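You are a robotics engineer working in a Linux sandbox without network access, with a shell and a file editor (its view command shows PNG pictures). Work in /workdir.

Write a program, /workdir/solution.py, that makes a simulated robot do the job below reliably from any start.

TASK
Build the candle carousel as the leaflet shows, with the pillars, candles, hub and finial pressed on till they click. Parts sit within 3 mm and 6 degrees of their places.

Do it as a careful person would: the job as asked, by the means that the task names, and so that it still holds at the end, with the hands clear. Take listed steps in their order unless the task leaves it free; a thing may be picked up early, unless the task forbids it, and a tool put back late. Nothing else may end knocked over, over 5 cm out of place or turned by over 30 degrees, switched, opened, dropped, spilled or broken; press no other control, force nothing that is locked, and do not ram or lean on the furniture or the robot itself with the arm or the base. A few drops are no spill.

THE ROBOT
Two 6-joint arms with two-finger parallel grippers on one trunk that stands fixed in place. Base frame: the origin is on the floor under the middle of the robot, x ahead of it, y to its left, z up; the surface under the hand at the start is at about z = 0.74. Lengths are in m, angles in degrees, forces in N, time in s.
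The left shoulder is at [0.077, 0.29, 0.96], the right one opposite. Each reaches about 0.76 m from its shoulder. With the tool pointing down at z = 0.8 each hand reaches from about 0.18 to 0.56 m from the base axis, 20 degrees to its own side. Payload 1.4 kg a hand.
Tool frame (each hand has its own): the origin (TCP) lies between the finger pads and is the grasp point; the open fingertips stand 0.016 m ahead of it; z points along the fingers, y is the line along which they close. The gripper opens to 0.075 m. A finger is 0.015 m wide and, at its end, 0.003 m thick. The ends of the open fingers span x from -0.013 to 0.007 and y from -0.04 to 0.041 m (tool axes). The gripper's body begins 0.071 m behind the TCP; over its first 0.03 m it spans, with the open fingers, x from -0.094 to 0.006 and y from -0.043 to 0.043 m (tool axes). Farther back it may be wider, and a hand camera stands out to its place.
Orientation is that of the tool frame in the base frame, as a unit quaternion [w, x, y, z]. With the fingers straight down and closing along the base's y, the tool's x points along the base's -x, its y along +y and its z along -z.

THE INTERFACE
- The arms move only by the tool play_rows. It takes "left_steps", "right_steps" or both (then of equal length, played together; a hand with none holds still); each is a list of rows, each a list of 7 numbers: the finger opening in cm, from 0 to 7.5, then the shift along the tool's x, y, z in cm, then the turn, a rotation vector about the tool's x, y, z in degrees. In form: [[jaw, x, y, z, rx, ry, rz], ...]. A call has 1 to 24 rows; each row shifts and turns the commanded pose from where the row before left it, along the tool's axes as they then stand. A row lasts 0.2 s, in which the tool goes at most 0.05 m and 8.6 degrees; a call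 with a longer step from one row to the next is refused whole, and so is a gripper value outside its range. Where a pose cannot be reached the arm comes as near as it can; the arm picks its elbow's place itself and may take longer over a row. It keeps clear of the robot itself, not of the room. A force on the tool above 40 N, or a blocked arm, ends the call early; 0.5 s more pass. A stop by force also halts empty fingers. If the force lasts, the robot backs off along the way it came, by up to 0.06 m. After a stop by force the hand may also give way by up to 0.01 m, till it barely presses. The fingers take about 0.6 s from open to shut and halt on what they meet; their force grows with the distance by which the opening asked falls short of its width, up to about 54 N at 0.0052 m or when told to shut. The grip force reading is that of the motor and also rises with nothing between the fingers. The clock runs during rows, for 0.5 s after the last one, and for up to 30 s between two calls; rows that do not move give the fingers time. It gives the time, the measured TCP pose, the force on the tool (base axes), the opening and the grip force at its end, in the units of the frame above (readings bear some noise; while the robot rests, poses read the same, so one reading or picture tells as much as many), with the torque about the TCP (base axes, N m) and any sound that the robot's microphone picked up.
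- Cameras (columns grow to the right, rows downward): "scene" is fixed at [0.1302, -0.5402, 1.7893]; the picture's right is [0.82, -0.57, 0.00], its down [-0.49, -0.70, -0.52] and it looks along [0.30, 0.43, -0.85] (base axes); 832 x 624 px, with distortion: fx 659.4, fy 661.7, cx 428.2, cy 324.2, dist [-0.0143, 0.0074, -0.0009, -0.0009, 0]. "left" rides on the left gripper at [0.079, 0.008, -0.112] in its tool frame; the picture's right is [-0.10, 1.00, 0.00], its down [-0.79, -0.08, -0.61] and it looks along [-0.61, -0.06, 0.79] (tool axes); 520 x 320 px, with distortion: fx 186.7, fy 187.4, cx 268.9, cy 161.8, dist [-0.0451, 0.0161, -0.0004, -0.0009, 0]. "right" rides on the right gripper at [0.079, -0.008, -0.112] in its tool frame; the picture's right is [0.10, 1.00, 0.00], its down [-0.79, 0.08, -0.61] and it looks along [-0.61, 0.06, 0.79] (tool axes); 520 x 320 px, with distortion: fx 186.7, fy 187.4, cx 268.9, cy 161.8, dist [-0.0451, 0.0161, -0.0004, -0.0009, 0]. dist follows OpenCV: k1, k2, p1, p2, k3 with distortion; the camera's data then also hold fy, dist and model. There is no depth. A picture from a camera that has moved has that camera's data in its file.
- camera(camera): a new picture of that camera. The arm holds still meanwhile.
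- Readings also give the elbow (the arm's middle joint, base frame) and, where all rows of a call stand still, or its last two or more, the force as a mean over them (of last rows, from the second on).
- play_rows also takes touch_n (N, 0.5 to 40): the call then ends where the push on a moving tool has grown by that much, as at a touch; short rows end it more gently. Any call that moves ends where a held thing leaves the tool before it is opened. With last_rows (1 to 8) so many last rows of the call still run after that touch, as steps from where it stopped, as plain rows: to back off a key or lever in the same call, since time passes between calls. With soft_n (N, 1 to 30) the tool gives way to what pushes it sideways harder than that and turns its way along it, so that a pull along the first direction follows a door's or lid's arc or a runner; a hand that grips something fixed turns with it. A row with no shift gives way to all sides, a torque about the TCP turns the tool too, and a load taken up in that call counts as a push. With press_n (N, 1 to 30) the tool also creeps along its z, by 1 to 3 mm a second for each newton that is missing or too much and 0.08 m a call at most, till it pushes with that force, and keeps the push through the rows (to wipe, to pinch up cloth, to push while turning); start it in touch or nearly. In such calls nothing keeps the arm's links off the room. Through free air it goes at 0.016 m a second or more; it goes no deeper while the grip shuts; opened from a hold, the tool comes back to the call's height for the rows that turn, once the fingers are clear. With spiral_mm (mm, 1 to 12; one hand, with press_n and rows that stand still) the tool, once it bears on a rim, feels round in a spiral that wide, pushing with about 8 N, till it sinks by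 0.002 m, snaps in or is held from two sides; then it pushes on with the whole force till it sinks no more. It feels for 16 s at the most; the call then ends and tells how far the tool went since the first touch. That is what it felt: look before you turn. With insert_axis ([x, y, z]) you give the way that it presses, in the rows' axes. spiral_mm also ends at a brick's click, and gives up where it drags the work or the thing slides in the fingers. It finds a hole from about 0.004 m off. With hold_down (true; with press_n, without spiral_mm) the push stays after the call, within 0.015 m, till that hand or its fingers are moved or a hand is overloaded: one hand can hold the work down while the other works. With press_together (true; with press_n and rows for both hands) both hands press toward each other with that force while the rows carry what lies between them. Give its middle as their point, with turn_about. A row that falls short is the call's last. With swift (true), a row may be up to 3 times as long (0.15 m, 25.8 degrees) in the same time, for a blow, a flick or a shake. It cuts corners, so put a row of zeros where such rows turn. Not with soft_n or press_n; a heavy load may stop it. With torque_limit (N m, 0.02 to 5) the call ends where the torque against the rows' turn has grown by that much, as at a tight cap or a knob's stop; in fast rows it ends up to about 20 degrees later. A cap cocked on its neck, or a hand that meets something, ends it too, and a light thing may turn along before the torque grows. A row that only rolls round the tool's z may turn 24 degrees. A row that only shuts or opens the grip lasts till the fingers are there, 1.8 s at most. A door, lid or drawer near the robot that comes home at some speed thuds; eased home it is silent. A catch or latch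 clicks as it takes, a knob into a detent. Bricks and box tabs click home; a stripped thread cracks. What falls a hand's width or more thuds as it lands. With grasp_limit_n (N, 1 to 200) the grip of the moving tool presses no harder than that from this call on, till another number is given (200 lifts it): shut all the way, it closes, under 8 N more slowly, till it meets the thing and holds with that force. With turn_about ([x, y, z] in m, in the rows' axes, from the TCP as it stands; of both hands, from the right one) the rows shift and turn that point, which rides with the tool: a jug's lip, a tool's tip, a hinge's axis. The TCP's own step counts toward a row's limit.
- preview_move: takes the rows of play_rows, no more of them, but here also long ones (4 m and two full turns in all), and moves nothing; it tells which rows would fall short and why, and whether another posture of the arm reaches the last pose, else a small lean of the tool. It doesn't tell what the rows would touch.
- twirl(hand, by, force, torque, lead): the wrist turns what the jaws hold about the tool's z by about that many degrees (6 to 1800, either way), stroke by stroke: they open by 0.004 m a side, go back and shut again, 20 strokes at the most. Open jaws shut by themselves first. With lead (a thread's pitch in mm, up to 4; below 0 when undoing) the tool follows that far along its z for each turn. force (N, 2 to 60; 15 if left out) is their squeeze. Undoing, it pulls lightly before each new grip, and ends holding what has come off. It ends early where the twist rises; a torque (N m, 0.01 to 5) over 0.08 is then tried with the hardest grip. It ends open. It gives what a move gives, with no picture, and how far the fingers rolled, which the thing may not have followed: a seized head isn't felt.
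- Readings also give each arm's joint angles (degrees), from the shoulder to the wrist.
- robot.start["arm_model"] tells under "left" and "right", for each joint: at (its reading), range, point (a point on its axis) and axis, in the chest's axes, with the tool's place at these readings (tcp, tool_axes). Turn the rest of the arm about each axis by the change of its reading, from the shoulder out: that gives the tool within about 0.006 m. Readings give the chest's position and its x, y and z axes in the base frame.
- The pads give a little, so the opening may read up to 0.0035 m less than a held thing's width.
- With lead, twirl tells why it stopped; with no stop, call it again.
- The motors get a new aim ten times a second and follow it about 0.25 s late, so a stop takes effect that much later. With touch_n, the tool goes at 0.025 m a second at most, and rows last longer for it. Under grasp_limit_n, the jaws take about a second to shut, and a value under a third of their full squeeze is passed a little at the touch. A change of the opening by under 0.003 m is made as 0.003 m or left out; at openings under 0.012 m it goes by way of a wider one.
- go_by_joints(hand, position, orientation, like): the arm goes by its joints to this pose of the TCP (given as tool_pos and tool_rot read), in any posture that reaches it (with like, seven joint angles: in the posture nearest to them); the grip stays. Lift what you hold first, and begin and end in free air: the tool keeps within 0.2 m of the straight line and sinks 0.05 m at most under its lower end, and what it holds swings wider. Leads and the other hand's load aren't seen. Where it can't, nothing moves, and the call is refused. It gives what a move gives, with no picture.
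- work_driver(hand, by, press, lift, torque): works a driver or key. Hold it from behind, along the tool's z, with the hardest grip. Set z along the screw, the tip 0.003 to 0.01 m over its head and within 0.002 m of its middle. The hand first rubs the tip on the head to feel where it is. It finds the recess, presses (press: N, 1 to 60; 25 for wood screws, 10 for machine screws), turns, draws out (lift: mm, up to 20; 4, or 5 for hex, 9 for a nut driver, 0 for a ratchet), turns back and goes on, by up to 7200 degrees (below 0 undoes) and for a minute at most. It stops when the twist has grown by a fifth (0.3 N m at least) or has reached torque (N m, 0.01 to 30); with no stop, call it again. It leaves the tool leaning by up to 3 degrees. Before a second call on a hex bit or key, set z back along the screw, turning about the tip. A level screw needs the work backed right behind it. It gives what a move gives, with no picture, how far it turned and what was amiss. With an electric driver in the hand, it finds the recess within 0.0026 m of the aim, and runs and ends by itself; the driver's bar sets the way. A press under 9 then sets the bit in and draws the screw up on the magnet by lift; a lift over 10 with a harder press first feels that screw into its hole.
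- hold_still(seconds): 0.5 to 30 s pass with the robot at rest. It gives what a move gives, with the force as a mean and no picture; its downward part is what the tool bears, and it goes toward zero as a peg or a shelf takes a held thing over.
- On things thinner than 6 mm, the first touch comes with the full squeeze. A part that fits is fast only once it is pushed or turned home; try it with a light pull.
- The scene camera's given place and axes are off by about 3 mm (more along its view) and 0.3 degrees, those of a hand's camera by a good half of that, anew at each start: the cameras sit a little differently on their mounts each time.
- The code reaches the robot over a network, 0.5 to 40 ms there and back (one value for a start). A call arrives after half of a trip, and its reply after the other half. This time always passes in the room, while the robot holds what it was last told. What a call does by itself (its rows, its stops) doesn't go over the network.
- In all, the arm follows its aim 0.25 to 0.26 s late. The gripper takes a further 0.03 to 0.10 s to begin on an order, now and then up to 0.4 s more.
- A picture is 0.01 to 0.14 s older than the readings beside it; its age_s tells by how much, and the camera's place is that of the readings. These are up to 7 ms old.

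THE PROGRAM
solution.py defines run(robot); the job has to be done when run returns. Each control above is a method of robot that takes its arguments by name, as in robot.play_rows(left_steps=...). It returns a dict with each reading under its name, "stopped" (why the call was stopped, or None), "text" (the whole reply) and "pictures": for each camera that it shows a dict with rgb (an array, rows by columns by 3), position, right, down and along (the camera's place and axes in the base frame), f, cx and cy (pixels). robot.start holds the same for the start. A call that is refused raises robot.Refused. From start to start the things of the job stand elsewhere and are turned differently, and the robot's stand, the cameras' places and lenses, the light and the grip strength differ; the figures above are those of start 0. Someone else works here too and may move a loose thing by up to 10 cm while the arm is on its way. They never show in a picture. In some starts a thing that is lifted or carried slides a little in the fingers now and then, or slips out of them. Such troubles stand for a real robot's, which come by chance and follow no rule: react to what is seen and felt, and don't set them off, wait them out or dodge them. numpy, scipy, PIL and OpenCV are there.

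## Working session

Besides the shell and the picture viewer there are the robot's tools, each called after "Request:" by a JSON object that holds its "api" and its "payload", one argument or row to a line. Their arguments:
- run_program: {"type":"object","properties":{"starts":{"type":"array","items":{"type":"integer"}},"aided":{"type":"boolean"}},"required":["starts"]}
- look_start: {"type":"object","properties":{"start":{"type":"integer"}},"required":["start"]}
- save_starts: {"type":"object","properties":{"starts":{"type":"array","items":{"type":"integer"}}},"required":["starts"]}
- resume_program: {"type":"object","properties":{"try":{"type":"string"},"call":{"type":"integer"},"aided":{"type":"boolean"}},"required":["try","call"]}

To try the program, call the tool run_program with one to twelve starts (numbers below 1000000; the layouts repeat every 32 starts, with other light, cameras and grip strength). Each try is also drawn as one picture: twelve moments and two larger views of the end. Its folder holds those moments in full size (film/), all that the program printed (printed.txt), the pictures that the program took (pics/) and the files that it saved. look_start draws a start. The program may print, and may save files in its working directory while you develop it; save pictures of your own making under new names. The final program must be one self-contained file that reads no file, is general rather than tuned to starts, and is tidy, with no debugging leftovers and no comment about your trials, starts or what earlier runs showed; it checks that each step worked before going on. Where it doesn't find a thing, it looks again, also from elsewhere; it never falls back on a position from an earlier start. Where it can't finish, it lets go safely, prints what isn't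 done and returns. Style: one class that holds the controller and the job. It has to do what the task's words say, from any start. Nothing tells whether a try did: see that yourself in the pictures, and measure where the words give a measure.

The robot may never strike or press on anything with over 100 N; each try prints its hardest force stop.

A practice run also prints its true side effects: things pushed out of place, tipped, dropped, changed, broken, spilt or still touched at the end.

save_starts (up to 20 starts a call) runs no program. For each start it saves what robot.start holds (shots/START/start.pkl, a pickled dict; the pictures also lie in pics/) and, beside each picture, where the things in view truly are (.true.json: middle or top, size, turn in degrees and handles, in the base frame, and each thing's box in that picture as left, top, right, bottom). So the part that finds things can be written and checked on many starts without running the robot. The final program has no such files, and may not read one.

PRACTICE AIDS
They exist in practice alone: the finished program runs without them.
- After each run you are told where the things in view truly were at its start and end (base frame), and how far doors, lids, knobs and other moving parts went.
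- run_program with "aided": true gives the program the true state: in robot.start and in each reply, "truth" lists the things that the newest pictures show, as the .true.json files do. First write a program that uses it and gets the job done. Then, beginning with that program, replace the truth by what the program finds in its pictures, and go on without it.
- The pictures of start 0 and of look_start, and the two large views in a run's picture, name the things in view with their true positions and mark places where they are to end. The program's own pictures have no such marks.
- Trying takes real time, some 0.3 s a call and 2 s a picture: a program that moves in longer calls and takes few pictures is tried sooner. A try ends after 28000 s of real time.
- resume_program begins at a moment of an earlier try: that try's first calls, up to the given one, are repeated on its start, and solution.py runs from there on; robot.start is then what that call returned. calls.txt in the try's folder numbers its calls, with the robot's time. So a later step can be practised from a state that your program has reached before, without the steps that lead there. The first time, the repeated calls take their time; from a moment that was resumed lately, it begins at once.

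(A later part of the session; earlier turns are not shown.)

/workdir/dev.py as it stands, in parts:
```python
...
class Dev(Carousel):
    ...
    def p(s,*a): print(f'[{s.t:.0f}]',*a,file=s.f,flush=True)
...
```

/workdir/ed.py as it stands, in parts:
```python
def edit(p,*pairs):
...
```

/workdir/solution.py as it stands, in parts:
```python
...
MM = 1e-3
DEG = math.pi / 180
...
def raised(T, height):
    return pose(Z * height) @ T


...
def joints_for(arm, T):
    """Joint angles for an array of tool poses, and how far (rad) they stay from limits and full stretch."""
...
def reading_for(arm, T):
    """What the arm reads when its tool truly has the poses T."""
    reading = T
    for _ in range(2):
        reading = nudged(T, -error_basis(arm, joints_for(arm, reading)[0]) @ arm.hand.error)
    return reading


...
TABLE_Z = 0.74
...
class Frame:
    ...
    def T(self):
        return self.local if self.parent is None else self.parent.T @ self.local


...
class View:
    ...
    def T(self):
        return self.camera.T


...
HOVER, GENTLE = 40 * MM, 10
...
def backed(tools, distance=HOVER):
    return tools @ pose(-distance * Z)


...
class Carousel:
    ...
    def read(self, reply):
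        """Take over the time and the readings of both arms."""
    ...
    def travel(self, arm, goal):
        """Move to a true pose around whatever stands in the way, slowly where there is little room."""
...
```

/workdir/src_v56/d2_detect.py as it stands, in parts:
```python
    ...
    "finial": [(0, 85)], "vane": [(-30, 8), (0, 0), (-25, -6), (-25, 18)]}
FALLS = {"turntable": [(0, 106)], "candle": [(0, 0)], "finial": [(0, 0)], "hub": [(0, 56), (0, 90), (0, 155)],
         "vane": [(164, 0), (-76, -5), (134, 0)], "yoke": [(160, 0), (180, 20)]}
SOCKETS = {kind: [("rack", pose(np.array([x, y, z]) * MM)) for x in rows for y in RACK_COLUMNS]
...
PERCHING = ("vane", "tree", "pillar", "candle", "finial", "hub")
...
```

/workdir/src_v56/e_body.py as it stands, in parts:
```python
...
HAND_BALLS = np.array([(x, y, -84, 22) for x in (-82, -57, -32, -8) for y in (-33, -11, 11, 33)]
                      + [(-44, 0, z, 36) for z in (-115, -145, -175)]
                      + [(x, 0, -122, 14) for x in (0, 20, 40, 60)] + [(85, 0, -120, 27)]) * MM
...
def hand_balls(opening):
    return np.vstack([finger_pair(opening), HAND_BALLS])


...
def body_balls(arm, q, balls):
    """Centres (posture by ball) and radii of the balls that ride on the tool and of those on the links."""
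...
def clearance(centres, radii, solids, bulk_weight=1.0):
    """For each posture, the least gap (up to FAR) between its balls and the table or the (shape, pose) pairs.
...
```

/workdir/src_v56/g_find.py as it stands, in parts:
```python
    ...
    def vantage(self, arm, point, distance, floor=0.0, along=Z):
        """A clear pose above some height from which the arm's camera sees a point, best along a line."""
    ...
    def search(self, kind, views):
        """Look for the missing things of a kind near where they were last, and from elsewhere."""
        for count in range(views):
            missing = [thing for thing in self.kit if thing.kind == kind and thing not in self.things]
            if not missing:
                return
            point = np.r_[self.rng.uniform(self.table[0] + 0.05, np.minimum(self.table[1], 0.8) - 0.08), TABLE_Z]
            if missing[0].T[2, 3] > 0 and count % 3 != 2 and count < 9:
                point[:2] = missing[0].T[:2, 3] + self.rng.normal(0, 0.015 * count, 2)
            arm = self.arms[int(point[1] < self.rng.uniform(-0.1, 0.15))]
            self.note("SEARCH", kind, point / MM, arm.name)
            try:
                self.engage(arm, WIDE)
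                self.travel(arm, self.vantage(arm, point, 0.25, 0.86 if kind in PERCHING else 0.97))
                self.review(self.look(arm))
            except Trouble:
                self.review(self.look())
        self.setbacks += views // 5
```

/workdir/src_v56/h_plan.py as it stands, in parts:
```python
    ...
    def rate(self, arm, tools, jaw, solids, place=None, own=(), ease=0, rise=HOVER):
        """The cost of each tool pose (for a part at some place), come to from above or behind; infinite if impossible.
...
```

View /workdir/v/m.png

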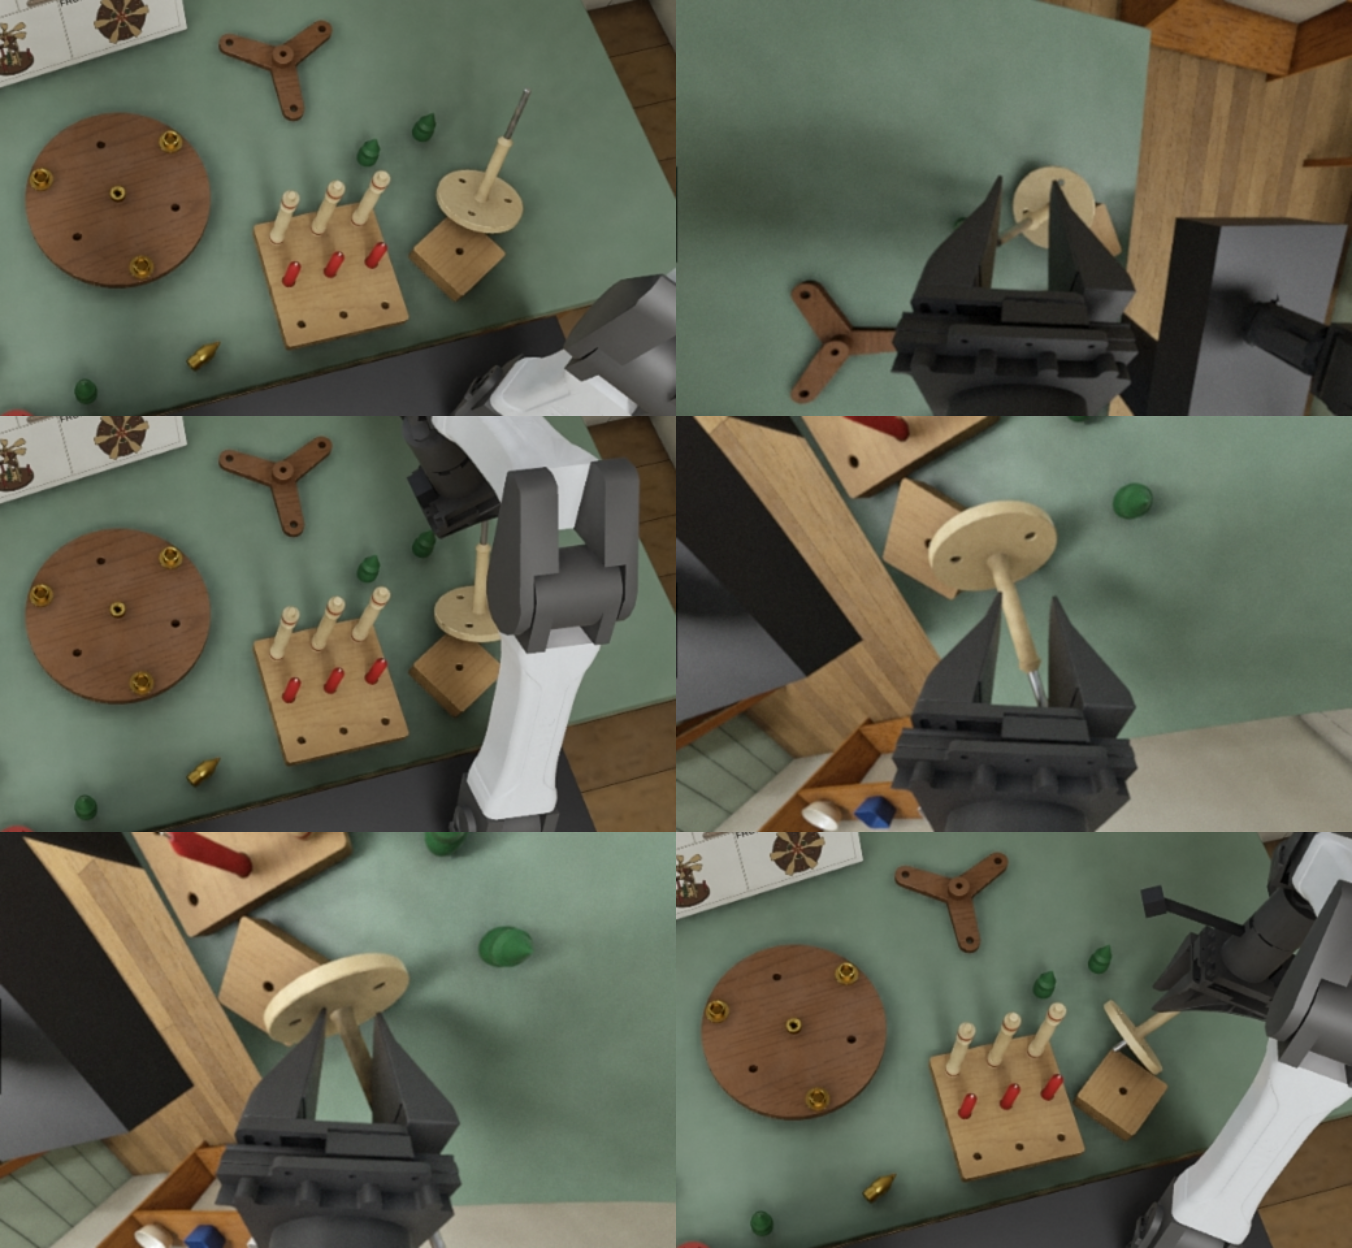

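```bash
cd /workdir; cat src/h_plan.py; cat src/e2_grips.py; cat dev.py
```

```text
    # ------------------------------------------------------------ choosing grips and places

    def rate(self, arm, tools, jaw, solids, place=None, own=(), ease=0, rise=HOVER):
        """The cost of each tool pose (for a part at some place), come to from above or behind; infinite if impossible.

        Setbacks narrow the margins, and so does `ease`, for a pose that was rated before and has only changed a little.
        """
        ease += min(self.setbacks, 4) / 6
        least_slack, least_room = max(2 - 2 * ease, -0.5) * DEG, (0.5 - 1.5 * ease) * MM
        rise += place.depth + ROD_OVER_PEGS * (place in self.seats["yoke"]) if place else 0
        fussiness = (place.depth > 0) + place.clicks if place else 0
        costs, flat = np.full(tools.shape[:-2], np.inf), tools.reshape(-1, 4, 4)
        lowest = (flat[:, 2, :3] @ HAND_BALLS[:, :3].T + flat[:, 2, 3:] - HAND_BALLS[:, 3]).min(1)
        chosen = np.flatnonzero((lowest > TABLE_Z) & (joints_for(arm, flat)[1] > -4 * DEG))
        if len(chosen):
            both = np.stack([flat[chosen], backed(flat[chosen]), raised(flat[chosen], rise)])
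            slack = joints_for(arm, reading_for(arm, both))[1].min(0)
            chosen, both, slack = chosen[slack > least_slack], both[:, slack > least_slack], slack[slack > least_slack]
        if len(chosen):
            q, balls = joints_for(arm, both)[0], hand_balls(jaw)
            centres, radii = body_balls(arm, q[0], balls)
            room, roofed = clearance(centres, radii, solids + list(own), 0.5), np.zeros(len(chosen))
            for postures in q[1:]:
                clear = room > least_room
                room[clear] = np.minimum(room[clear], clearance(*body_balls(arm, postures[clear], balls), solids, 0.5))
            for shutting in (jaw - JAW_PLAY / 2, jaw - JAW_PLAY) if jaw >= JAW_PLAY else ():
                clear = room > least_room
                fingers = body_balls(arm, q[0, clear], finger_pair(shutting))
                room[clear] = np.minimum(room[clear], clearance(*fingers, solids, 0.5))
            for back in (10 * MM, 22 * MM):
                clear = room > least_room
                withdrawn = centres[clear] - back * both[0, clear, None, :3, 2]
                room[clear] = np.minimum(room[clear], clearance(withdrawn, radii, solids + list(own), 0.5))
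            roofed[room > least_room] = clearance(centres[room > least_room] + 0.11 * Z, radii, solids) < 0
            wrist = np.abs(q[0, :, 4] - math.pi / 2) / (70 * DEG)
            cost = 2 * np.exp(-slack / (6 * DEG)) + 3 * np.exp(-room / (3 * MM)) + 2 * wrist ** 4 + 2 * roofed
            cost += fussiness * np.maximum(softness(arm, q[0]) / MM - 6, 0) / 3.5
            for failure in self.failures:
                apart = (both[0] - failure)[:, :3]
                close = np.linalg.norm(apart[..., 3], axis=1) < 15 * MM
                cost += 3 * (close & (np.linalg.norm(apart, axis=(1, 2)) < 0.35))
            costs.reshape(-1)[chosen] = np.where(room > least_room, cost, np.inf)
        return costs

    def station(self, part, place, penalty=0.0, turn=0.0, wanted=None, solids=None):
        """Rate the wanted grips (by arm) on a part at a place, with the rotor turned so far."""
        holds = np.array([grip.hold for grip in GRIPS[part.kind]])
        wanted = np.ones((len(self.arms), len(holds)), bool) if wanted is None else wanted
        wanted = wanted & [place.host is None or not grip.askew for grip in GRIPS[part.kind]]
        T, solids = self.turning(turn) @ place.T, solids or self.solids(part, turn)
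        tools = (T @ spin(KEYED.get(part.kind, ALL_ROUND)))[:, None] @ holds
        costs = np.full((len(self.arms), *tools.shape[:2]), np.inf)
        for arm, cost, chosen in zip(self.arms, costs, wanted):
            cost[:, chosen] = self.rate(arm, tools[:, chosen], JAWS[part.kind], solids, place, [(part.shape, T)])
        return Station(place, turn, penalty, costs.min(1), tools[costs.argmin(1), np.arange(len(holds))])

    def grip_cost(self, part, T, solids):
        """The cost of the best grip on a part in this pose among these solids."""
        return (self.station(part, Place(None, T), solids=solids).costs + grip_table(part.kind)[0]).min()

    def spot(self, part):
        """The place at which a part is now."""
        return Place(part.parent, part.local)

    def vacant(self, kind):
        return [seat for seat in self.seats.get(kind, []) if all(thing.seat is not seat for thing in self.things)]

    def goals(self, kind):
        """The seats that may be filled next, with penalties and the turns of the rotor that come first."""
        seats = self.vacant(kind)
        if not any(thing.kind == POKED.get(kind) for thing in self.rotor()):
            furthest = max(seat.T[0, 3] for seat in seats)
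            return [(seat, 30 * (furthest - seat.T[0, 3]) * (kind not in POKED), 0.0) for seat in seats]
        goals = []
        for yaw in ALL_ROUND if kind != "finial" else ALL_ROUND[:4] - 15 * DEG:
            turn, seat = min(((wrap(yaw - yaw_of(seat.at)), seat) for seat in seats), key=lambda pair: abs(pair[0]))
            pokes = math.ceil(abs(turn) / POKE - 0.01)
            goals.append((seat, 1.2 * pokes, turn * (pokes > 0)))
        return goals

    def stops(self, part, count):
        """Places, with penalties, where a part can be set down to be gripped anew."""
        stops = [(place, REGRIP + (7 if part.kind == "vane" else 1)) for place in self.sockets(part.kind, part)
                 if (part.kind != "pillar" or (part.kind, round(place.at[0, 3], 2)) in self.homes)
                 and self.gaps(part, raised(place.T, place.depth + 5 * MM)).min() > 2 * MM]
        rng, edge = np.random.default_rng(0), self.table[0, 0]
        for x, y, yaw in rng.uniform((edge + 0.03, -0.45, -math.pi), (0.62, 0.55, math.pi), (12 * count, 3)):
            *angles, penalty = STANDS[part.kind][rng.integers(len(STANDS[part.kind]))]
            T = pose((x, y, 0), about(Z, yaw)) @ resting(part.kind, *angles)
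            if (len(stops) < count and apply(T, part.shape.edge_points)[:, 0].min() > edge + 0.02
                    and self.gaps(part, T).min() > 20 * MM):
                risky = part.kind == "vane" and self.straying(T, 2.5) > 0
                stops.append((Place(None, T), REGRIP + penalty + 2 * risky))
        return stops

    def drops(self, load, count):
        """Places close above the table, with penalties, where a load can be let go however it sits in the hand."""
        balls, places, edge = hand_balls(JAWS[load.kind]), [], self.table[0, 0]
        for x, y, *angles in self.rng.uniform((edge + 0.1, -0.4, -2, -0.3), (0.58, 0.5, 2, 1.1), (count, 4)):
            tool = pose((x, y, 0), hand_axes(*angles))
            underside = apply(tool @ load.local, load.shape.edge_points)[:, 2].min()
            lowest = min(underside, (apply(tool, balls[:, :3])[:, 2] - balls[:, 3]).min() - 3 * MM)
            T = raised(tool @ load.local, TABLE_Z - lowest)
            if self.gaps(load, T).min() > 30 * MM:
                places.append((Place(None, T), 200 * (underside - lowest)))
        return places

    def cheapest(self, part, start, stations, remaining):
        """The best move of a part to one of the stations, given what remains to be done from each."""
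        best, (extra, after) = Move(), grip_table(part.kind)
        for station, rest in zip(stations, remaining):
            costs = start.costs + extra + station.costs[:, after] + rest
            a, k = np.unravel_index(costs.argmin(), costs.shape)
            best = min(best, Move(costs[a, k], part, self.arms[a], GRIPS[part.kind][k], inv(part.T) @ start.tools[a, k],
                                  station.place, station.turn))
        return best

    def plan(self, part, count):
        """The first move of the cheapest way to seat a part, by way of at most two of so many stops."""
        start, (extra, after) = self.station(part, self.spot(part)), grip_table(part.kind)
        if np.isinf(start.costs).all():
            return Move()
        wanted = np.array([np.isin(np.arange(len(after)), after if count else after[np.isfinite(costs)])
                           for costs in start.costs])
        goals = [self.station(part, *goal, wanted) for goal in self.goals(part.kind)]
        stops, onward = [self.station(part, *stop) for stop in self.stops(part, count)] if count else [], []
        seating = np.min([goal.costs[:, after] + goal.penalty for goal in goals], 0)
        for _ in range(2):
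            onward = [(stop.costs + extra + seating).min() + stop.penalty for stop in stops]
            seating = np.min([seating] + [stop.costs[:, after] + cost for stop, cost in zip(stops, onward)], 0)
        return self.cheapest(part, start, goals + stops, [goal.penalty for goal in goals] + onward)

    def choose(self, parts):
        """The next move for one of some like parts; stops are only thought of when the direct ways are poor.

        Vanes in the tray come first, as they are gripped in a way that needs room over the hub.
        """
        move = Move()
        for count, enough in ((0, 2.5), (40, 6.5), (200, 12)):
            for k, part in enumerate(sorted(parts, key=lambda part: part.parent is None)):
                if move.cost > enough * (2 if count and k else 1):
                    plan = self.plan(part, count)
                    plan.cost -= 3 * (part.kind == "vane" and part.parent is not None and not count)
                    move = min(move, plan)
        return move

    def destination(self, arm, wish):
        """The place, and the tool's pose there, for the load as it is held: the one wished for, its like or a stop."""
        part, solids = arm.load, self.solids(arm.load)
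        spins = spin(KEYED.get(part.kind, np.arange(72) * 5 * DEG)) @ inv(part.local)
        square = part.kind != "vane" or abs(part.local[1, 1]) > math.cos(10 * DEG) and not (wish and wish.host is None)
        likes = self.vacant(part.kind) if wish in self.seats[part.kind] else [wish] * (wish is not None)
        for places in (lambda: [(like, 3 * (like is not wish)) for like in likes], lambda: self.stops(part, 40),
                       lambda: self.stops(part, 200), lambda: self.drops(part, 200)):
            best = Move()
            for place, penalty in places():
                if square or place.host is None:
                    costs = self.rate(arm, place.T @ spins, arm.opening + JAW_PLAY, solids, place, ease=1, rise=27 * MM)
                    best = min(best, Move(costs.min() + penalty, hold=place.T @ spins[costs.argmin()], place=place))
            if best.cost < np.inf:
                return best.place, best.hold
        raise Trouble(f"there is no place for the {part.kind}")

    def clearing(self, last_chance):
        """A move that takes a part away from where the finished carousel would keep the hands from it."""
        base = self.first("base")
        fixtures = [(TRUNK, pose())] + [(thing.shape, thing.T) for thing in self.things if thing.kind not in SEATS]
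        later = fixtures + [(OUTLINE, base.T)]
        for part in self.loose():
            if (part.kind in ("vane", "finial") and np.linalg.norm(part.T[:3, 3] - base.T[:3, 3]) < 0.3
                    and self.grip_cost(part, part.T, later) >= self.grip_cost(part, part.T, fixtures) + 2):
                stops = [self.station(part, *stop, solids=self.solids(part) + later) for stop in self.stops(part, 60)]
                move = self.cheapest(part, self.station(part, self.spot(part)), stops,
                                     [stop.penalty + (stop.costs + grip_table(part.kind)[0]).min() for stop in stops])
                if not move.part and (last_chance or part.kind == "vane"):
                    move = self.plan_pinch(part, later)
                if move.part:
                    return move
        return None

    def stroke(self, waypoints, rise=HOVER):
        """The cost, arm and tool pose with which a shut gripper's tip best follows these (point, solids) pairs."""
        options = []
        for arm in self.arms:
            costs, tools = 1 + TOUCHES[:, 2, 2], [pose(point) @ TOUCHES for point, _ in waypoints]
            for poses, (_, solids) in zip(tools, waypoints):
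                able = np.isfinite(costs)
                costs[able] += self.rate(arm, poses[able], 0, solids, rise=rise) / len(waypoints)
            options.append(Move(costs.min(), arm=arm, hold=tools[0][costs.argmin()]))
        return min(options)

    def poke_point(self, thing, angle):
        """Where the fingertip is at this angle from a built-in tree or vane."""
        (radius, height, _, _), seat = POKES[thing.kind], thing.seat
        return apply(seat.host.T, polar(radius, math.atan2(seat.at[1, 3], seat.at[0, 3]) + angle, height))

    def plan_poke(self, kind, turn):
        """The best way to turn the rotor so far by pushing one of its trees or vanes along."""
        lead, best = math.copysign(POKES[kind][2], turn), Move()
        for thing in self.rotor():
            if thing.kind == kind:
                best = min(best, replace(self.stroke([(self.poke_point(thing, angle - lead), self.solids(turn=angle))
                                                      for angle in np.linspace(0, turn + 0.3 * lead, 4)]), part=thing))
        return best

    def pinches(self, part, moving=False):
        """The best few ways to set open jaws astride a part on the table, with nothing else between them."""
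        solids, handles, moves = self.solids(part), np.array(HANDLES[part.kind][:1 if moving else None]), []
        points = handles[:, :3] * MM
        for count, aside in enumerate((0,) if moving else (0, 5, -5, 0, 6, -6, 0, 4, -4, 0, 0)):
            leaning = rot(self.rng.normal(0, 4 * DEG, 3) * (count > 2))
            tools = pose(apply(part.T, points), leaning)[:, None, None] @ PINCHES @ pose(aside * MM * Y)
            along, edgewise = (tools[..., :3, 1] @ axis for axis in (long_axis(part.kind, part.T), part.T[:3, 2]))
            awry = handles[:, 3, None, None] * along ** 2 + abs(aside) / 10
            awry[:, 1] += 1.5 + 8 * edgewise[:, 1] ** 2 * (part.kind == "vane") * (handles[:, :1] < 40)
            for arm in self.arms:
                costs = self.rate(arm, tools, JAW_PLAY, solids) / 2 + awry + tools[..., 2, 1] ** 2
                able = np.argsort(costs, None)[:min(np.isfinite(costs).sum(), 1500)]
                for jaw in (WIDE,) if moving else (WIDE, 0.045, 0.026):
                    totals = costs.flat[able] + 15 * (WIDE - jaw) + self.rate(
                        arm, tools.reshape(-1, 4, 4)[able], jaw, solids, own=[(part.shape, part.T)]) / 2
                    for k in np.argsort(totals)[:min(np.isfinite(totals).sum(), 4)]:
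                        index = np.unravel_index(able[k], costs.shape)
                        grip = pinch(part, tools[index], points[index[0]], jaw)
                        moves.append(Move(totals[k], part, arm, grip, grip.hold))
            if moves and min(moves).cost < 5:
< truncated lines 227-280 >
... grips_at((x, 0, 5.4), 9.8, depth, cost, heading)[6:21]
            grips += square
            for side in (-1, 1) if depth > 9 else ():
                rolling = grips_at((x, 0, 5.4), 9.8, depth, cost + 0.8, heading, side * 15 * DEG)[6:21]
                grips += [replace(grip, becomes=other) for grip, other in zip(rolling, square)]
                grips += grips_at((x, 0, 5.4), 13.8, depth, cost + 0.8, heading, side * 30 * DEG)[6:21]
    return grips


def yoke_grips():
    grips = [grip for heading in ALL_ROUND[:8] for grip in grips_at((0, 0, 19), 27.4, 9, 0, heading)]
    grips += [grip for turn in (-90, 90) for grip in grips_at((0, 45, 7), 29.6, 11, 0.8, turn * DEG)]
    return grips + [grip for heading in ALL_ROUND for grip in grips_at((0, 73, 6), 28, 12, 3, heading)[7:20]]


GRIPS = {
    "turntable": (grips_at((0, 0, 100), 14.2, 3) + grips_at((0, 0, 123), 16.2, 3, 0.1)
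                  + grips_at((0, 0, 165), 7.4, 3, 0.6)),
    "tree": grips_at((0, 0, 24), 24, 7) + grips_at((0, 0, 37), 22, 7, 0.3) + grips_at((0, 0, 22), 24, 11.5, 0.6),
    "pillar": grips_at((0, 0, 85), 15.8, 3) + grips_at((0, 0, 110), 16.5, 3, 0.3) + grips_at((0, 0, 78), 16.4, 12, 1),
    "candle": grips_at((0, 0, 45), 13.8, 3) + grips_at((0, 0, 57), 13.8, 6, 0.3) + grips_at((0, 0, 45), 13.8, 13, 1),
    "yoke": yoke_grips(),
    "hub": grips_at((0, 0, 20), 56, 7),
    "vane": vane_grips(),
    "finial": (grips_at((0, 0, 21), 18.6, 7) + grips_at((0, 0, 21), 18.6, 10.5, 0.2)
               + grips_at((0, 0, 20), 18.6, 13, 0.8)),
}
JAWS = {kind: min(max(grip.width for grip in grips if not grip.askew) + JAW_PLAY, WIDE)
        for kind, grips in GRIPS.items()}


@functools.cache
def grip_table(kind):
    """For each grip on a kind of part: its penalty, and the index of the grip that it becomes."""
    index = {grip: k for k, grip in enumerate(GRIPS[kind])}
    return np.array([grip.cost for grip in index]), np.array([index[grip.becomes or grip] for grip in index])


def long_axis(kind, T):
    return T[:3, 0 if kind == "vane" else 2]


def pinch(part, tool, point, opening):
    """The grip of a tool astride a point of a part. Shutting, the jaws turn a lying part square to themselves."""
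    across, hold = np.cross(Z, long_axis(part.kind, part.T)), inv(part.T) @ tool
    turn = wrap(math.atan2(tool[1, 1], tool[0, 1]) - math.atan2(across[1], across[0]), math.pi)
    turned = pose(apply(part.T, point)) @ spin(turn * (across @ across > 0.5)) @ pose(R=part.T[:3, :3]) @ pose(-point)
    return Grip(hold, point, None, 0, True, Grip(inv(turned) @ tool, point, None, 0), opening)


def crept(T, angles):
    """The poses of a vane on the table that has crept round, as it may, about a point just beyond its blade."""
    pivot = apply(T, 128 * MM * X)
    return pose(pivot) @ spin(angles) @ pose(-pivot) @ T


def backed(tools, distance=HOVER):
    return tools @ pose(-distance * Z)


@dataclass(eq=False)
class Place:
    """A pose for a part on a host (or on the table), reached `depth` below its first touch and with some force."""
    host: Frame
    at: np.ndarray
    depth: float = 0
    force: float = 1

    @property
    def clicks(self):
        return self.force > 6

    @property
    def forces(self):
        """With which a part is pressed here, one after the other."""
        return self.force + 4 * np.arange(4 if self.clicks else int(self.force > 0))

    @property
    def T(self):
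        return self.at if self.host is None else self.host.T @ self.at

    def height(self, part):
        return (inv(self.T) @ part.T)[2, 3]


def spots(places, z):
    return [pose(np.array([*place, z]) * MM) for place in places]


# In the leaflet's order: what bears each kind of part, where, how deep it goes in, and how hard it is pushed.
SEATS = {"turntable": ("base", spots([(0, 0)], 4.3), 20 * MM, 2),
         "tree": ("turntable", list(spin(THIRDS) @ spots(TREE_SPOTS[:1], 24.2)), 8.3 * MM, 1),
         "pillar": ("base", spots(PILLAR_SPOTS, 6.6), 8.8 * MM, 13),
         "candle": ("base", spots(CUP_SPOTS, 19), 12 * MM, 16),
         "yoke": ("base", spots([(0, 0)], 147.3), 9.8 * MM, 0),
         "hub": ("turntable", spots([(0, 0)], 186.5), 11.8 * MM, 15),
         "vane": ("hub", list(spin(SIXTHS) @ spots([(18.9, 0)], 29.2)), 12 * MM, 2.5),
         "finial": ("hub", spots([(0, 0)], 29.2), 11.5 * MM, 14)}
SUNK, PROUD = 4.5 * MM, 2.2 * MM     # how deep a part is surely in its hole, and how high surely not home
# In pressings that a part which has clicked is taken to have had; pillars come loose soonest.
TRUST = {"pillar": 0.1, "candle": 4.5, "hub": 3.5, "finial": 3.5}
POKED = {"tree": "tree", "vane": "vane", "finial": "vane"}     # by what the rotor is turned for each kind of part
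# In the host's frame: the radius and height at which a fingertip pokes, and its lead at the start and at the touch.
POKES = {"tree": (38 * MM, 37 * MM, 55 * DEG, 28 * DEG), "vane": (50 * MM, 27 * MM, 28 * DEG, 11 * DEG)}
# Points at which the parts can be pinched, in mm, and how much it matters there that the jaws come square.
HANDLES = {"vane": [(22, 0, 5.4, 4), (7, 0, 5.4, 14), (66, 0, 5.4, 10)], "hub": [(0, 0, 20, 4)],
           "yoke": [(*polar(73, a + 90 * DEG, 5), 4) for a in THIRDS], "turntable": [(0, 0, 100, 4), (0, 0, 170, 4)],
           "tree": [(0, 0, 15, 8), (0, 0, 30, 4), (0, 0, 45, 14)], "pillar": [(0, 0, z, 4) for z in (25, 75, 125)],
           "candle": [(0, 0, 20, 4), (0, 0, 50, 4)], "finial": [(0, 0, 7, 12), (0, 0, 20, 5)]}
# The room that the finished carousel takes up.
OUTLINE = make_shape(lathe([(0, 115), (92, 106), (92, 88), (172, 88), (172, 28), (214, 28), (214, 130), (240, 130)],
                           DARK), [], 20)
SOCKET_DEPTHS = {"pillar": 8.5 * MM, "tree": 8.6 * MM, "candle": 13 * MM, "turntable": 23 * MM, "vane": 12 * MM}
# Roll and pitch in which a part can be set down on the table, with a penalty.
STANDS = {"turntable": [(0, 25, 3)], "tree": [(0, 97.5, 1)], "pillar": [(0, 90, 3)], "candle": [(0, 0, 1), (0, 90, 3)],
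          "yoke": [(0, 0, 0)], "hub": [(0, 0, 0)], "vane": [(-30, 8, 0)], "finial": [(0, 0, 1), (0, 85, 1)]}

TIPS = {"vane": -12 * MM * Z}
SEARCH = [polar(1.1 * MM * math.sqrt(k), 2.4 * k) for k in (0, 0, *range(2, 18))]
IN_HAND = np.array([1 * MM, 0.4 * MM, 1 * MM, 1 * DEG, 2.5 * DEG, 1 * DEG])
SLIDE = np.array([9 * MM, 0, 9 * MM, 0, 20 * DEG, 0])
GUIDED = spread(0.2, 0.1, 0.1, 3)      # the turntable's play under the yoke
FIRM = spread(0.2, 0.15, 0.1, 0.3)
PLAY = {"base": spread(0.7, 0, 0, 0.4), "turntable": spread(0.2, 1.5, 0.1, 3), "tree": spread(0.3, 1.5, 0.1, 1),
        "yoke": spread(0.5, 0.3, 0.3, 0.4), "vane": spread(0.3, 1.5, 0.2, 2), "candle": spread(0.2, 0.5, 0.1, 1),
        "finial": spread(0.2, 1, 0.1, 1)} | dict.fromkeys(("tray", "rack", "block"), spread(2, 0, 0, 1.5))

# Tool poses in which the shut fingertips' lowest point, or a point just within the pads' lower rim, lies at the origin.
AXES = (hand_axes(ALL_ROUND[:, None, None], PITCHES[9:22, None])
        @ about(Z, np.arange(-3, 4) * 30 * DEG)).reshape(-1, 3, 3)
FLAT_AXES = (hand_axes(np.arange(72)[:, None, None] * 5 * DEG, np.array([[80], [85], [90]]) * DEG)
             @ about(Z, np.array([-105, -90, -75, 75, 90, 105]) * DEG)).reshape(-1, 3, 3)
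TIP_BALLS = finger_pair(0)[finger_pair(0)[:, 2] > 14 * MM, :3]
TOUCHES = np.array([pose(2 * MM * Z - min(TIP_BALLS @ R.T, key=lambda centre: centre[2]), R)
                    for R in (*AXES, *FLAT_AXES)])
UPWARD = unit(AXES[:, 2] * (1, 0, 1))
PINCHES = np.array([pose(np.zeros(3), AXES) @ pose(((1.3, 0, -16) + UPWARD * (5 - depth, 0, -depth)) * MM)
                    for depth in (7, 3.5)])
"""development helpers: logging subclass, overlays"""
import sys,os,time,pickle; sys.path.insert(0,'/workdir')
from job import *
np.set_printoptions(precision=1,suppress=True,linewidth=190)
def draw(view,things,scale=2,crop=None,only=None,col=(0,255,255)):
    im=cv2.resize(np.clip(view.image[...,::-1],0,255).astype(np.uint8),None,fx=scale,fy=scale,interpolation=cv2.INTER_CUBIC)
    eye=view.T[:3,3]; solids=[(t.shape,t.T) for t in things]
    for t,(sh,T) in zip(things,solids):
        if only is not None and t not in only: continue
        p,_=outline_points(sh,apply(inv(T),eye)); p=apply(T,p)
        uv=project(view,p); ok=in_picture(view,uv)
        if not ok.any(): continue
        p=p[ok];uv=uv[ok]
        dep=cast(solids,eye,unit(p-eye))[0]
        for u in uv[dep>np.linalg.norm(p-eye,axis=1)-1e-3]:
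            x,y=np.round((u+0.5)*scale-0.5).astype(int); im[y:y+1+(scale>4),x:x+1+(scale>4)]=col
    if crop is not None:
        x,y,w=crop; pad=int(w*scale)+2
        im=cv2.copyMakeBorder(im,pad,pad,pad,pad,0); x0=int((np.clip(x,0,view.image.shape[1])-w/2)*scale)+pad;y0=int((np.clip(y,0,view.image.shape[0])-w/2)*scale)+pad
        im=im[y0:y0+int(w*scale),x0:x0+int(w*scale)]
    return im
def tile(ims,cols,out='/workdir/v/m.png'):
    h=max(i.shape[0] for i in ims);w=max(i.shape[1] for i in ims);rows=(len(ims)+cols-1)//cols
    M=np.zeros((rows*h,cols*w,3),np.uint8)
    for k,i in enumerate(ims): M[k//cols*h:k//cols*h+i.shape[0],k%cols*w:k%cols*w+i.shape[1]]=i
    cv2.imwrite(out,M)
def extra(r):
    std=('t:','left_','right_','chest','left joints','right joints')
    return ' | '.join(l for l in r['text'].split('\n') if l and not l.startswith(std) and (not l.startswith('stops so') or r['stopped']))
def mm(d): return np.r_[d[:3]/MM,d[3:]/DEG]
class Counted:
    def __init__(s,r): s.r=r; s.calls=0; s.start=r.start; s.Refused=r.Refused; s.spent=0
    def __getattr__(s,n):
        f=getattr(s.r,n)
        def g(*a,**k):
            s.calls+=1; t=time.time()
            try:
                s.last=f(*a,**k); return s.last
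            finally: s.spent+=time.time()-t
        return g
class _P(pickle.Pickler):
    def persistent_id(s,o):
        if isinstance(o,Shape):
            for k,v in _shapes().items():
                if v is o: return k
class _U(pickle.Unpickler):
    def persistent_load(s,k): return _shapes()[k]
def _shapes(): return {**SHAPES,'f0':FINGER_SHAPES[0],'f1':FINGER_SHAPES[1],'palm':PALM_SHAPE}
class Halt(Exception): pass
MAXTROUBLE,MAXREAL,STOPAT=36,4200,()
class Dev(Carousel):
    def checkpoint(s,name):
        d={k:v for k,v in s.__dict__.items() if k not in('robot','f','last','survey','tried')}; d['tried']=[]; d['calls']=s.robot.calls
        _P(open(f'{name}.ck','wb')).dump(d); s.p('CHECKPOINT',name,'call',s.robot.calls,'real %.0f robot %.0f'%(time.time()-s.t0,s.robot.spent))
    @classmethod
    def restore(c,robot,path):
        s=c.__new__(c); s.__dict__.update(_U(open(path,'rb')).load()); s.robot=Counted(robot); s.robot.calls=s.calls; s.troubles=0; s.__dict__.setdefault('setbacks',0)
        if 'pressings' not in s.__dict__:
            s.pressings={t:(.1 if t.kind=='pillar' else 1.5) for t in s.kit if t.seat}
            for k,(h,ps,dp,f) in SEATS.items():
                for p,at in zip(s.seats[k],ps): p.at,p.depth,p.force=at,dp,f; p.__dict__.pop('clicks',None)
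        s.__dict__.setdefault('snaps',s.__dict__.get('clicks',0)); s.__dict__.setdefault('pops',0); s.__dict__.setdefault('served',set()); s.__dict__.setdefault('patience',15)
        for a in s.arms: a.force=np.zeros(3)
        s.__dict__.setdefault('casts',dict.fromkeys(('scene','left','right'),np.array([115.,130,106])))
        for k,v in dict(surveyed=True,inspected=False,time=0,restless=set(),homes=set(),attempt=pose(),failures=[]).items(): s.__dict__.setdefault(k,v)
        for k,(h,ps,dp,f) in SEATS.items():
            for p,at in zip(s.seats[k],ps): p.at,p.depth,p.force=at,dp,f
        s.f=open('log.txt','w'); s.t0=time.time(); os.makedirs('looks',exist_ok=True)
        seen=set()
        def walk(o):
            if id(o) in seen: return
            seen.add(id(o))
            if isinstance(o,Frame) and len(o.rows): o.error=s.state[o.rows[0]:o.rows[-1]+1]
            if isinstance(o,(list,tuple,set)): [walk(x) for x in o]
            elif isinstance(o,dict): [walk(x) for x in list(o.values())+list(o)]
            elif hasattr(o,'__dataclass_fields__') and not isinstance(o,Shape): [walk(x) for x in vars(o).values()]
        walk([v for k,v in s.__dict__.items() if k not in('robot','f')])
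        if int(os.path.basename(os.path.dirname(path))[:3])<27:
            for a in s.arms:
                for j in ((0,5) if a.name=='left' else (4,)):
                    k=a.hand.rows[j]; s.state[k]*=-1; s.covariance[k]*=-1; s.covariance[:,k]*=-1
                a.hand.basis=error_basis(a,a.joints)
        return s
    verbose=True
    def __init__(s,robot):
        s.f=open('log.txt','w'); s.n=0; s.t0=time.time(); s.t=0; os.makedirs('looks',exist_ok=True)
        super().__init__(Counted(robot))
    def note(s,*a):
        if a[0]=='STEP':
            s.f.write('\n'); s.checkpoint('c%d'%s.robot.calls); s.tried=[]
        s.p('  ',*a)
        s.troubles=getattr(s,'troubles',0)+(a[0] in('TROUBLE','REPRESS'))
        if s.troubles>MAXTROUBLE or time.time()-s.t0>MAXREAL or a[0]=='STEP' and a[1] in STOPAT or os.path.exists('/workdir/STOP'): raise Halt(a)
    def p(s,*a): print(f'[{s.t:.0f}]',*a,file=s.f,flush=True)
    def play(s,arm,targets,**o):
        try: ok=super().play(arm,targets,**o); r=s.robot.last
        except Trouble:
            r=s.robot.last; s.p('HELD UP',r['stopped'],extra(r),arm.hand.T[:3,3]/MM,r[arm.name+'_ft_force']); raise
        s.t=r['t']; s.last=r
        pickle.dump((arm.name,arm.foot,arm.command,arm.hand.anchor,arm.hand.T,r[arm.name+'_ft_force'],r[arm.name+'_ft_torque'],r['t'],bool(o)),open('plays.pkl','ab'))
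        if s.verbose or extra(r): s.p(' play',arm.name[0],len(targets),o or '','at',arm.hand.T[:3,3]/MM,'w',round(arm.opening/MM,1),extra(r)[:200])
        return ok
    def picture(s,arm=None):
        v=super().picture(arm); s.n+=1; v.cache['n']=s.n; return v
    def snap(s,v,tag=''):
        th=s.things+s.robot_parts
        pickle.dump(dict(image=np.clip(v.image,0,255).astype(np.uint8),K=v.K,dist=v.dist,T=v.T,tag=tag,things=[(t.kind,t.T) for t in th],hands=[a.hand.T for a in s.arms]),open(f'looks/{v.cache["n"]:03d}.pkl','wb'))
    def align(s,v):
        arm=next((a for a in s.arms if a.camera is v.camera),None); before=arm.hand.T if arm else s.scene.T; t=time.time()
        super().align(v); f=v.cache['found']
        s.p('LOOK',v.cache['n'],arm.name if arm else 'scene','moved',mm(gap(before,arm.hand.T if arm else s.scene.T)),'%.2fs'%(time.time()-t),' '.join('%s %.2f/%d'%(o.thing.kind[:4],*agreement([o])) for o in f if len(o.points)>15 and (agreement([o])[0]<.55 or arm and o.thing is arm.load)))
        s.snap(v); return v
def load_look(path):
    d=pickle.load(open(path,'rb')); v=View(d['image'].astype(np.float32),d['K'],d['dist'],Frame(d['T'])); th=[];k=0
    for kind,T in d['things']:
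        sh=FINGER_SHAPES[k%2] if kind=='finger' else PALM_SHAPE if kind=='palm' else SHAPES[kind]; k+=kind=='finger'
        th.append(Frame(T,None,kind,sh))
    return v,th,d
```

```bash
cd /workdir; export OMP_NUM_THREADS=1; python3 - <<'E'
from ed import edit
edit('g_find.py',('self.travel(arm, self.vantage(arm, point, 0.25, 0.86 if kind in PERCHING else 0.97))','self.travel(arm, self.vantage(arm, point, *((0.25, 0.86) if kind in PERCHING else (0.36, 0.97))))'))
edit('d2_detect.py',('FALLS = {"turntable": [(0, 106)], "candle": [(0, 0)], "finial": [(0, 0)], "hub": [(0, 56), (0, 90), (0, 155)],\n         "vane": [(164, 0), (-76, -5), (134, 0)], "yoke": [(160, 0), (180, 20)]}',
 'FALLS = {"turntable": [(0, 45), (0, 70), (0, 106)], "candle": [(0, 0)], "finial": [(0, 0)],\n         "hub": [(0, 56), (0, 90), (0, 155)], "vane": [(164, 0), (-76, -5), (134, 0)], "yoke": [(160, 0), (180, 20)]}'))
s=open('dev.py').read()
s=s.replace("    def picture(s,arm=None):","""    def rate(s,arm,tools,jaw,solids,place=None,own=(),ease=0,rise=HOVER):
        c=super().rate(arm,tools,jaw,solids,place,own,ease,rise)
        if tools.ndim==2 and ease>=1 and np.isinf(c):
            both=np.stack([tools,backed(tools),raised(tools,rise)]); q=joints_for(arm,both)[0]; ce,ra=body_balls(arm,q,hand_balls(jaw))
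            s.p('WHY lowest %.1f'%(((tools[2,:3]@HAND_BALLS[:,:3].T+tools[2,3]-HAND_BALLS[:,3]).min()-TABLE_Z)/MM),'slack',joints_for(arm,both)[1]/DEG,joints_for(arm,reading_for(arm,both))[1]/DEG,'table',clearance(ce,ra,[],0.5)/MM,[(np.round(T[:3,3],3).tolist(),(clearance(ce,ra,[(sh,T)],0.5)/MM).round(1).tolist()) for sh,T in solids if (clearance(ce,ra,[(sh,T)],0.5)<np.minimum(clearance(ce,ra,[],0.5)-1e-4,3*MM)).any()],tools[:3,3]/MM,tools[:3,2].round(2).tolist(),tools[:3,1].round(2).tolist())
        return c
    def picture(s,arm=None):""",1).replace("36,4200,()","36,4200,('tree',)")
open('dev.py','w').write(s)
E
python3 build.py; cp sol_dev.py solution.py; cat sol_dev.py; cat RESUME; grep -n "def clearance" -A22 src/e_body.py; sed -n 225,241p src/h_plan.py
```

```text
import sys; sys.path.insert(0,'/workdir')
import os
os.environ['OMP_NUM_THREADS']=os.environ['OPENBLAS_NUM_THREADS']='1'
from dev import *
import traceback
RESUME={}
def run(robot):
    ck=RESUME.get(int(os.getcwd().split('start')[-1]))
    if ck: s=Dev.restore(robot,'/workdir/runs/'+ck); s.patience=40
    else: s=Dev(robot)
    s.verbose=False; import job; job.print=lambda *a: None if a[0]=='Setback:' else print(*a)
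    try: s.run()
    except Halt as h: print('HALT',h)
    except Exception: s.p(traceback.format_exc()); print(traceback.format_exc()[-300:])
    print('real %.0fs robot %.0fs clicks %d'%(time.time()-s.t0,s.t,s.snaps-s.pops))
/workdir/runs/041_start1/c430.ck
81:def clearance(centres, radii, solids, bulk_weight=1.0):
82-    """For each posture, the least gap (up to FAR) between its balls and the table or the (shape, pose) pairs.
83-
84-    The gaps of the big balls, which model the robot roughly, may be made to count for less.
85-    """
86-    gaps = np.minimum(centres[..., 2] - TABLE_Z - radii, FAR)
87-    flat, radii = centres.reshape(-1, 3), np.broadcast_to(radii, gaps.shape).ravel()
88-    gaps, xs = gaps.ravel(), np.ascontiguousarray(flat.T)
89-    for shape, T in solids:
90-        outline = apply(T, shape.edge_points)
91-        low, high = outline.min(0) - FAR, outline.max(0) + FAR
92-        near = np.flatnonzero((xs[2] - radii < high[2]) & (np.abs(2 * xs[1] - low[1] - high[1])
93-                                                          < high[1] - low[1] + 2 * radii))
94-        near = near[np.abs(2 * xs[0, near] - low[0] - high[0]) < high[0] - low[0] + 2 * radii[near]]
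95-        if len(near):
96-            gaps[near] = np.minimum(gaps[near], distance(shape, apply(inv(T), flat[near])) - radii[near])
97-    gaps = np.where((radii > 15 * MM) & (gaps < FAR), bulk_weight * gaps, gaps)
98-    return gaps.reshape(centres.shape[:2]).min(1)
99-
100-
101-PARKED = np.array([-55, -5, 75, 65, 90, 0]) * DEG
102-BULK = np.array([(0, 0, -10, 50), (-45, 0, -65, 75), (-44, 0, -150, 45), (85, 0, -120, 35)]) * MM
103-
                        moves.append(Move(totals[k], part, arm, grip, grip.hold))
            if moves and min(moves).cost < 5:
                break
        return sorted(moves)[:12]

    def plan_pinch(self, part, bystanders, moves=None):
        """The best way to take a part, however the jaws get it, to where it can be gripped among the bystanders."""
        moves, best = moves or (self.pinches(part) if part.parent is None else []), Move()
        stops = [stop for stop in self.stops(part, 60) if stop[0].host is None] if moves else []
        onward = np.array([penalty + self.grip_cost(part, place.T, bystanders) for place, penalty in stops])
        onward += self.rng.random(len(stops))
        for move in moves if stops else ():
            poses = np.array([place.T for place, _ in stops])[:, None] @ spin(KEYED.get(part.kind, ALL_ROUND))
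            tools = poses @ move.grip.becomes.hold
            costs = onward + self.rate(move.arm, tools, JAWS[part.kind], self.solids(part), ease=1).min(1)
            best = min(best, replace(move, cost=move.cost + costs.min(), place=stops[costs.argmin()][0]))
        return best
```

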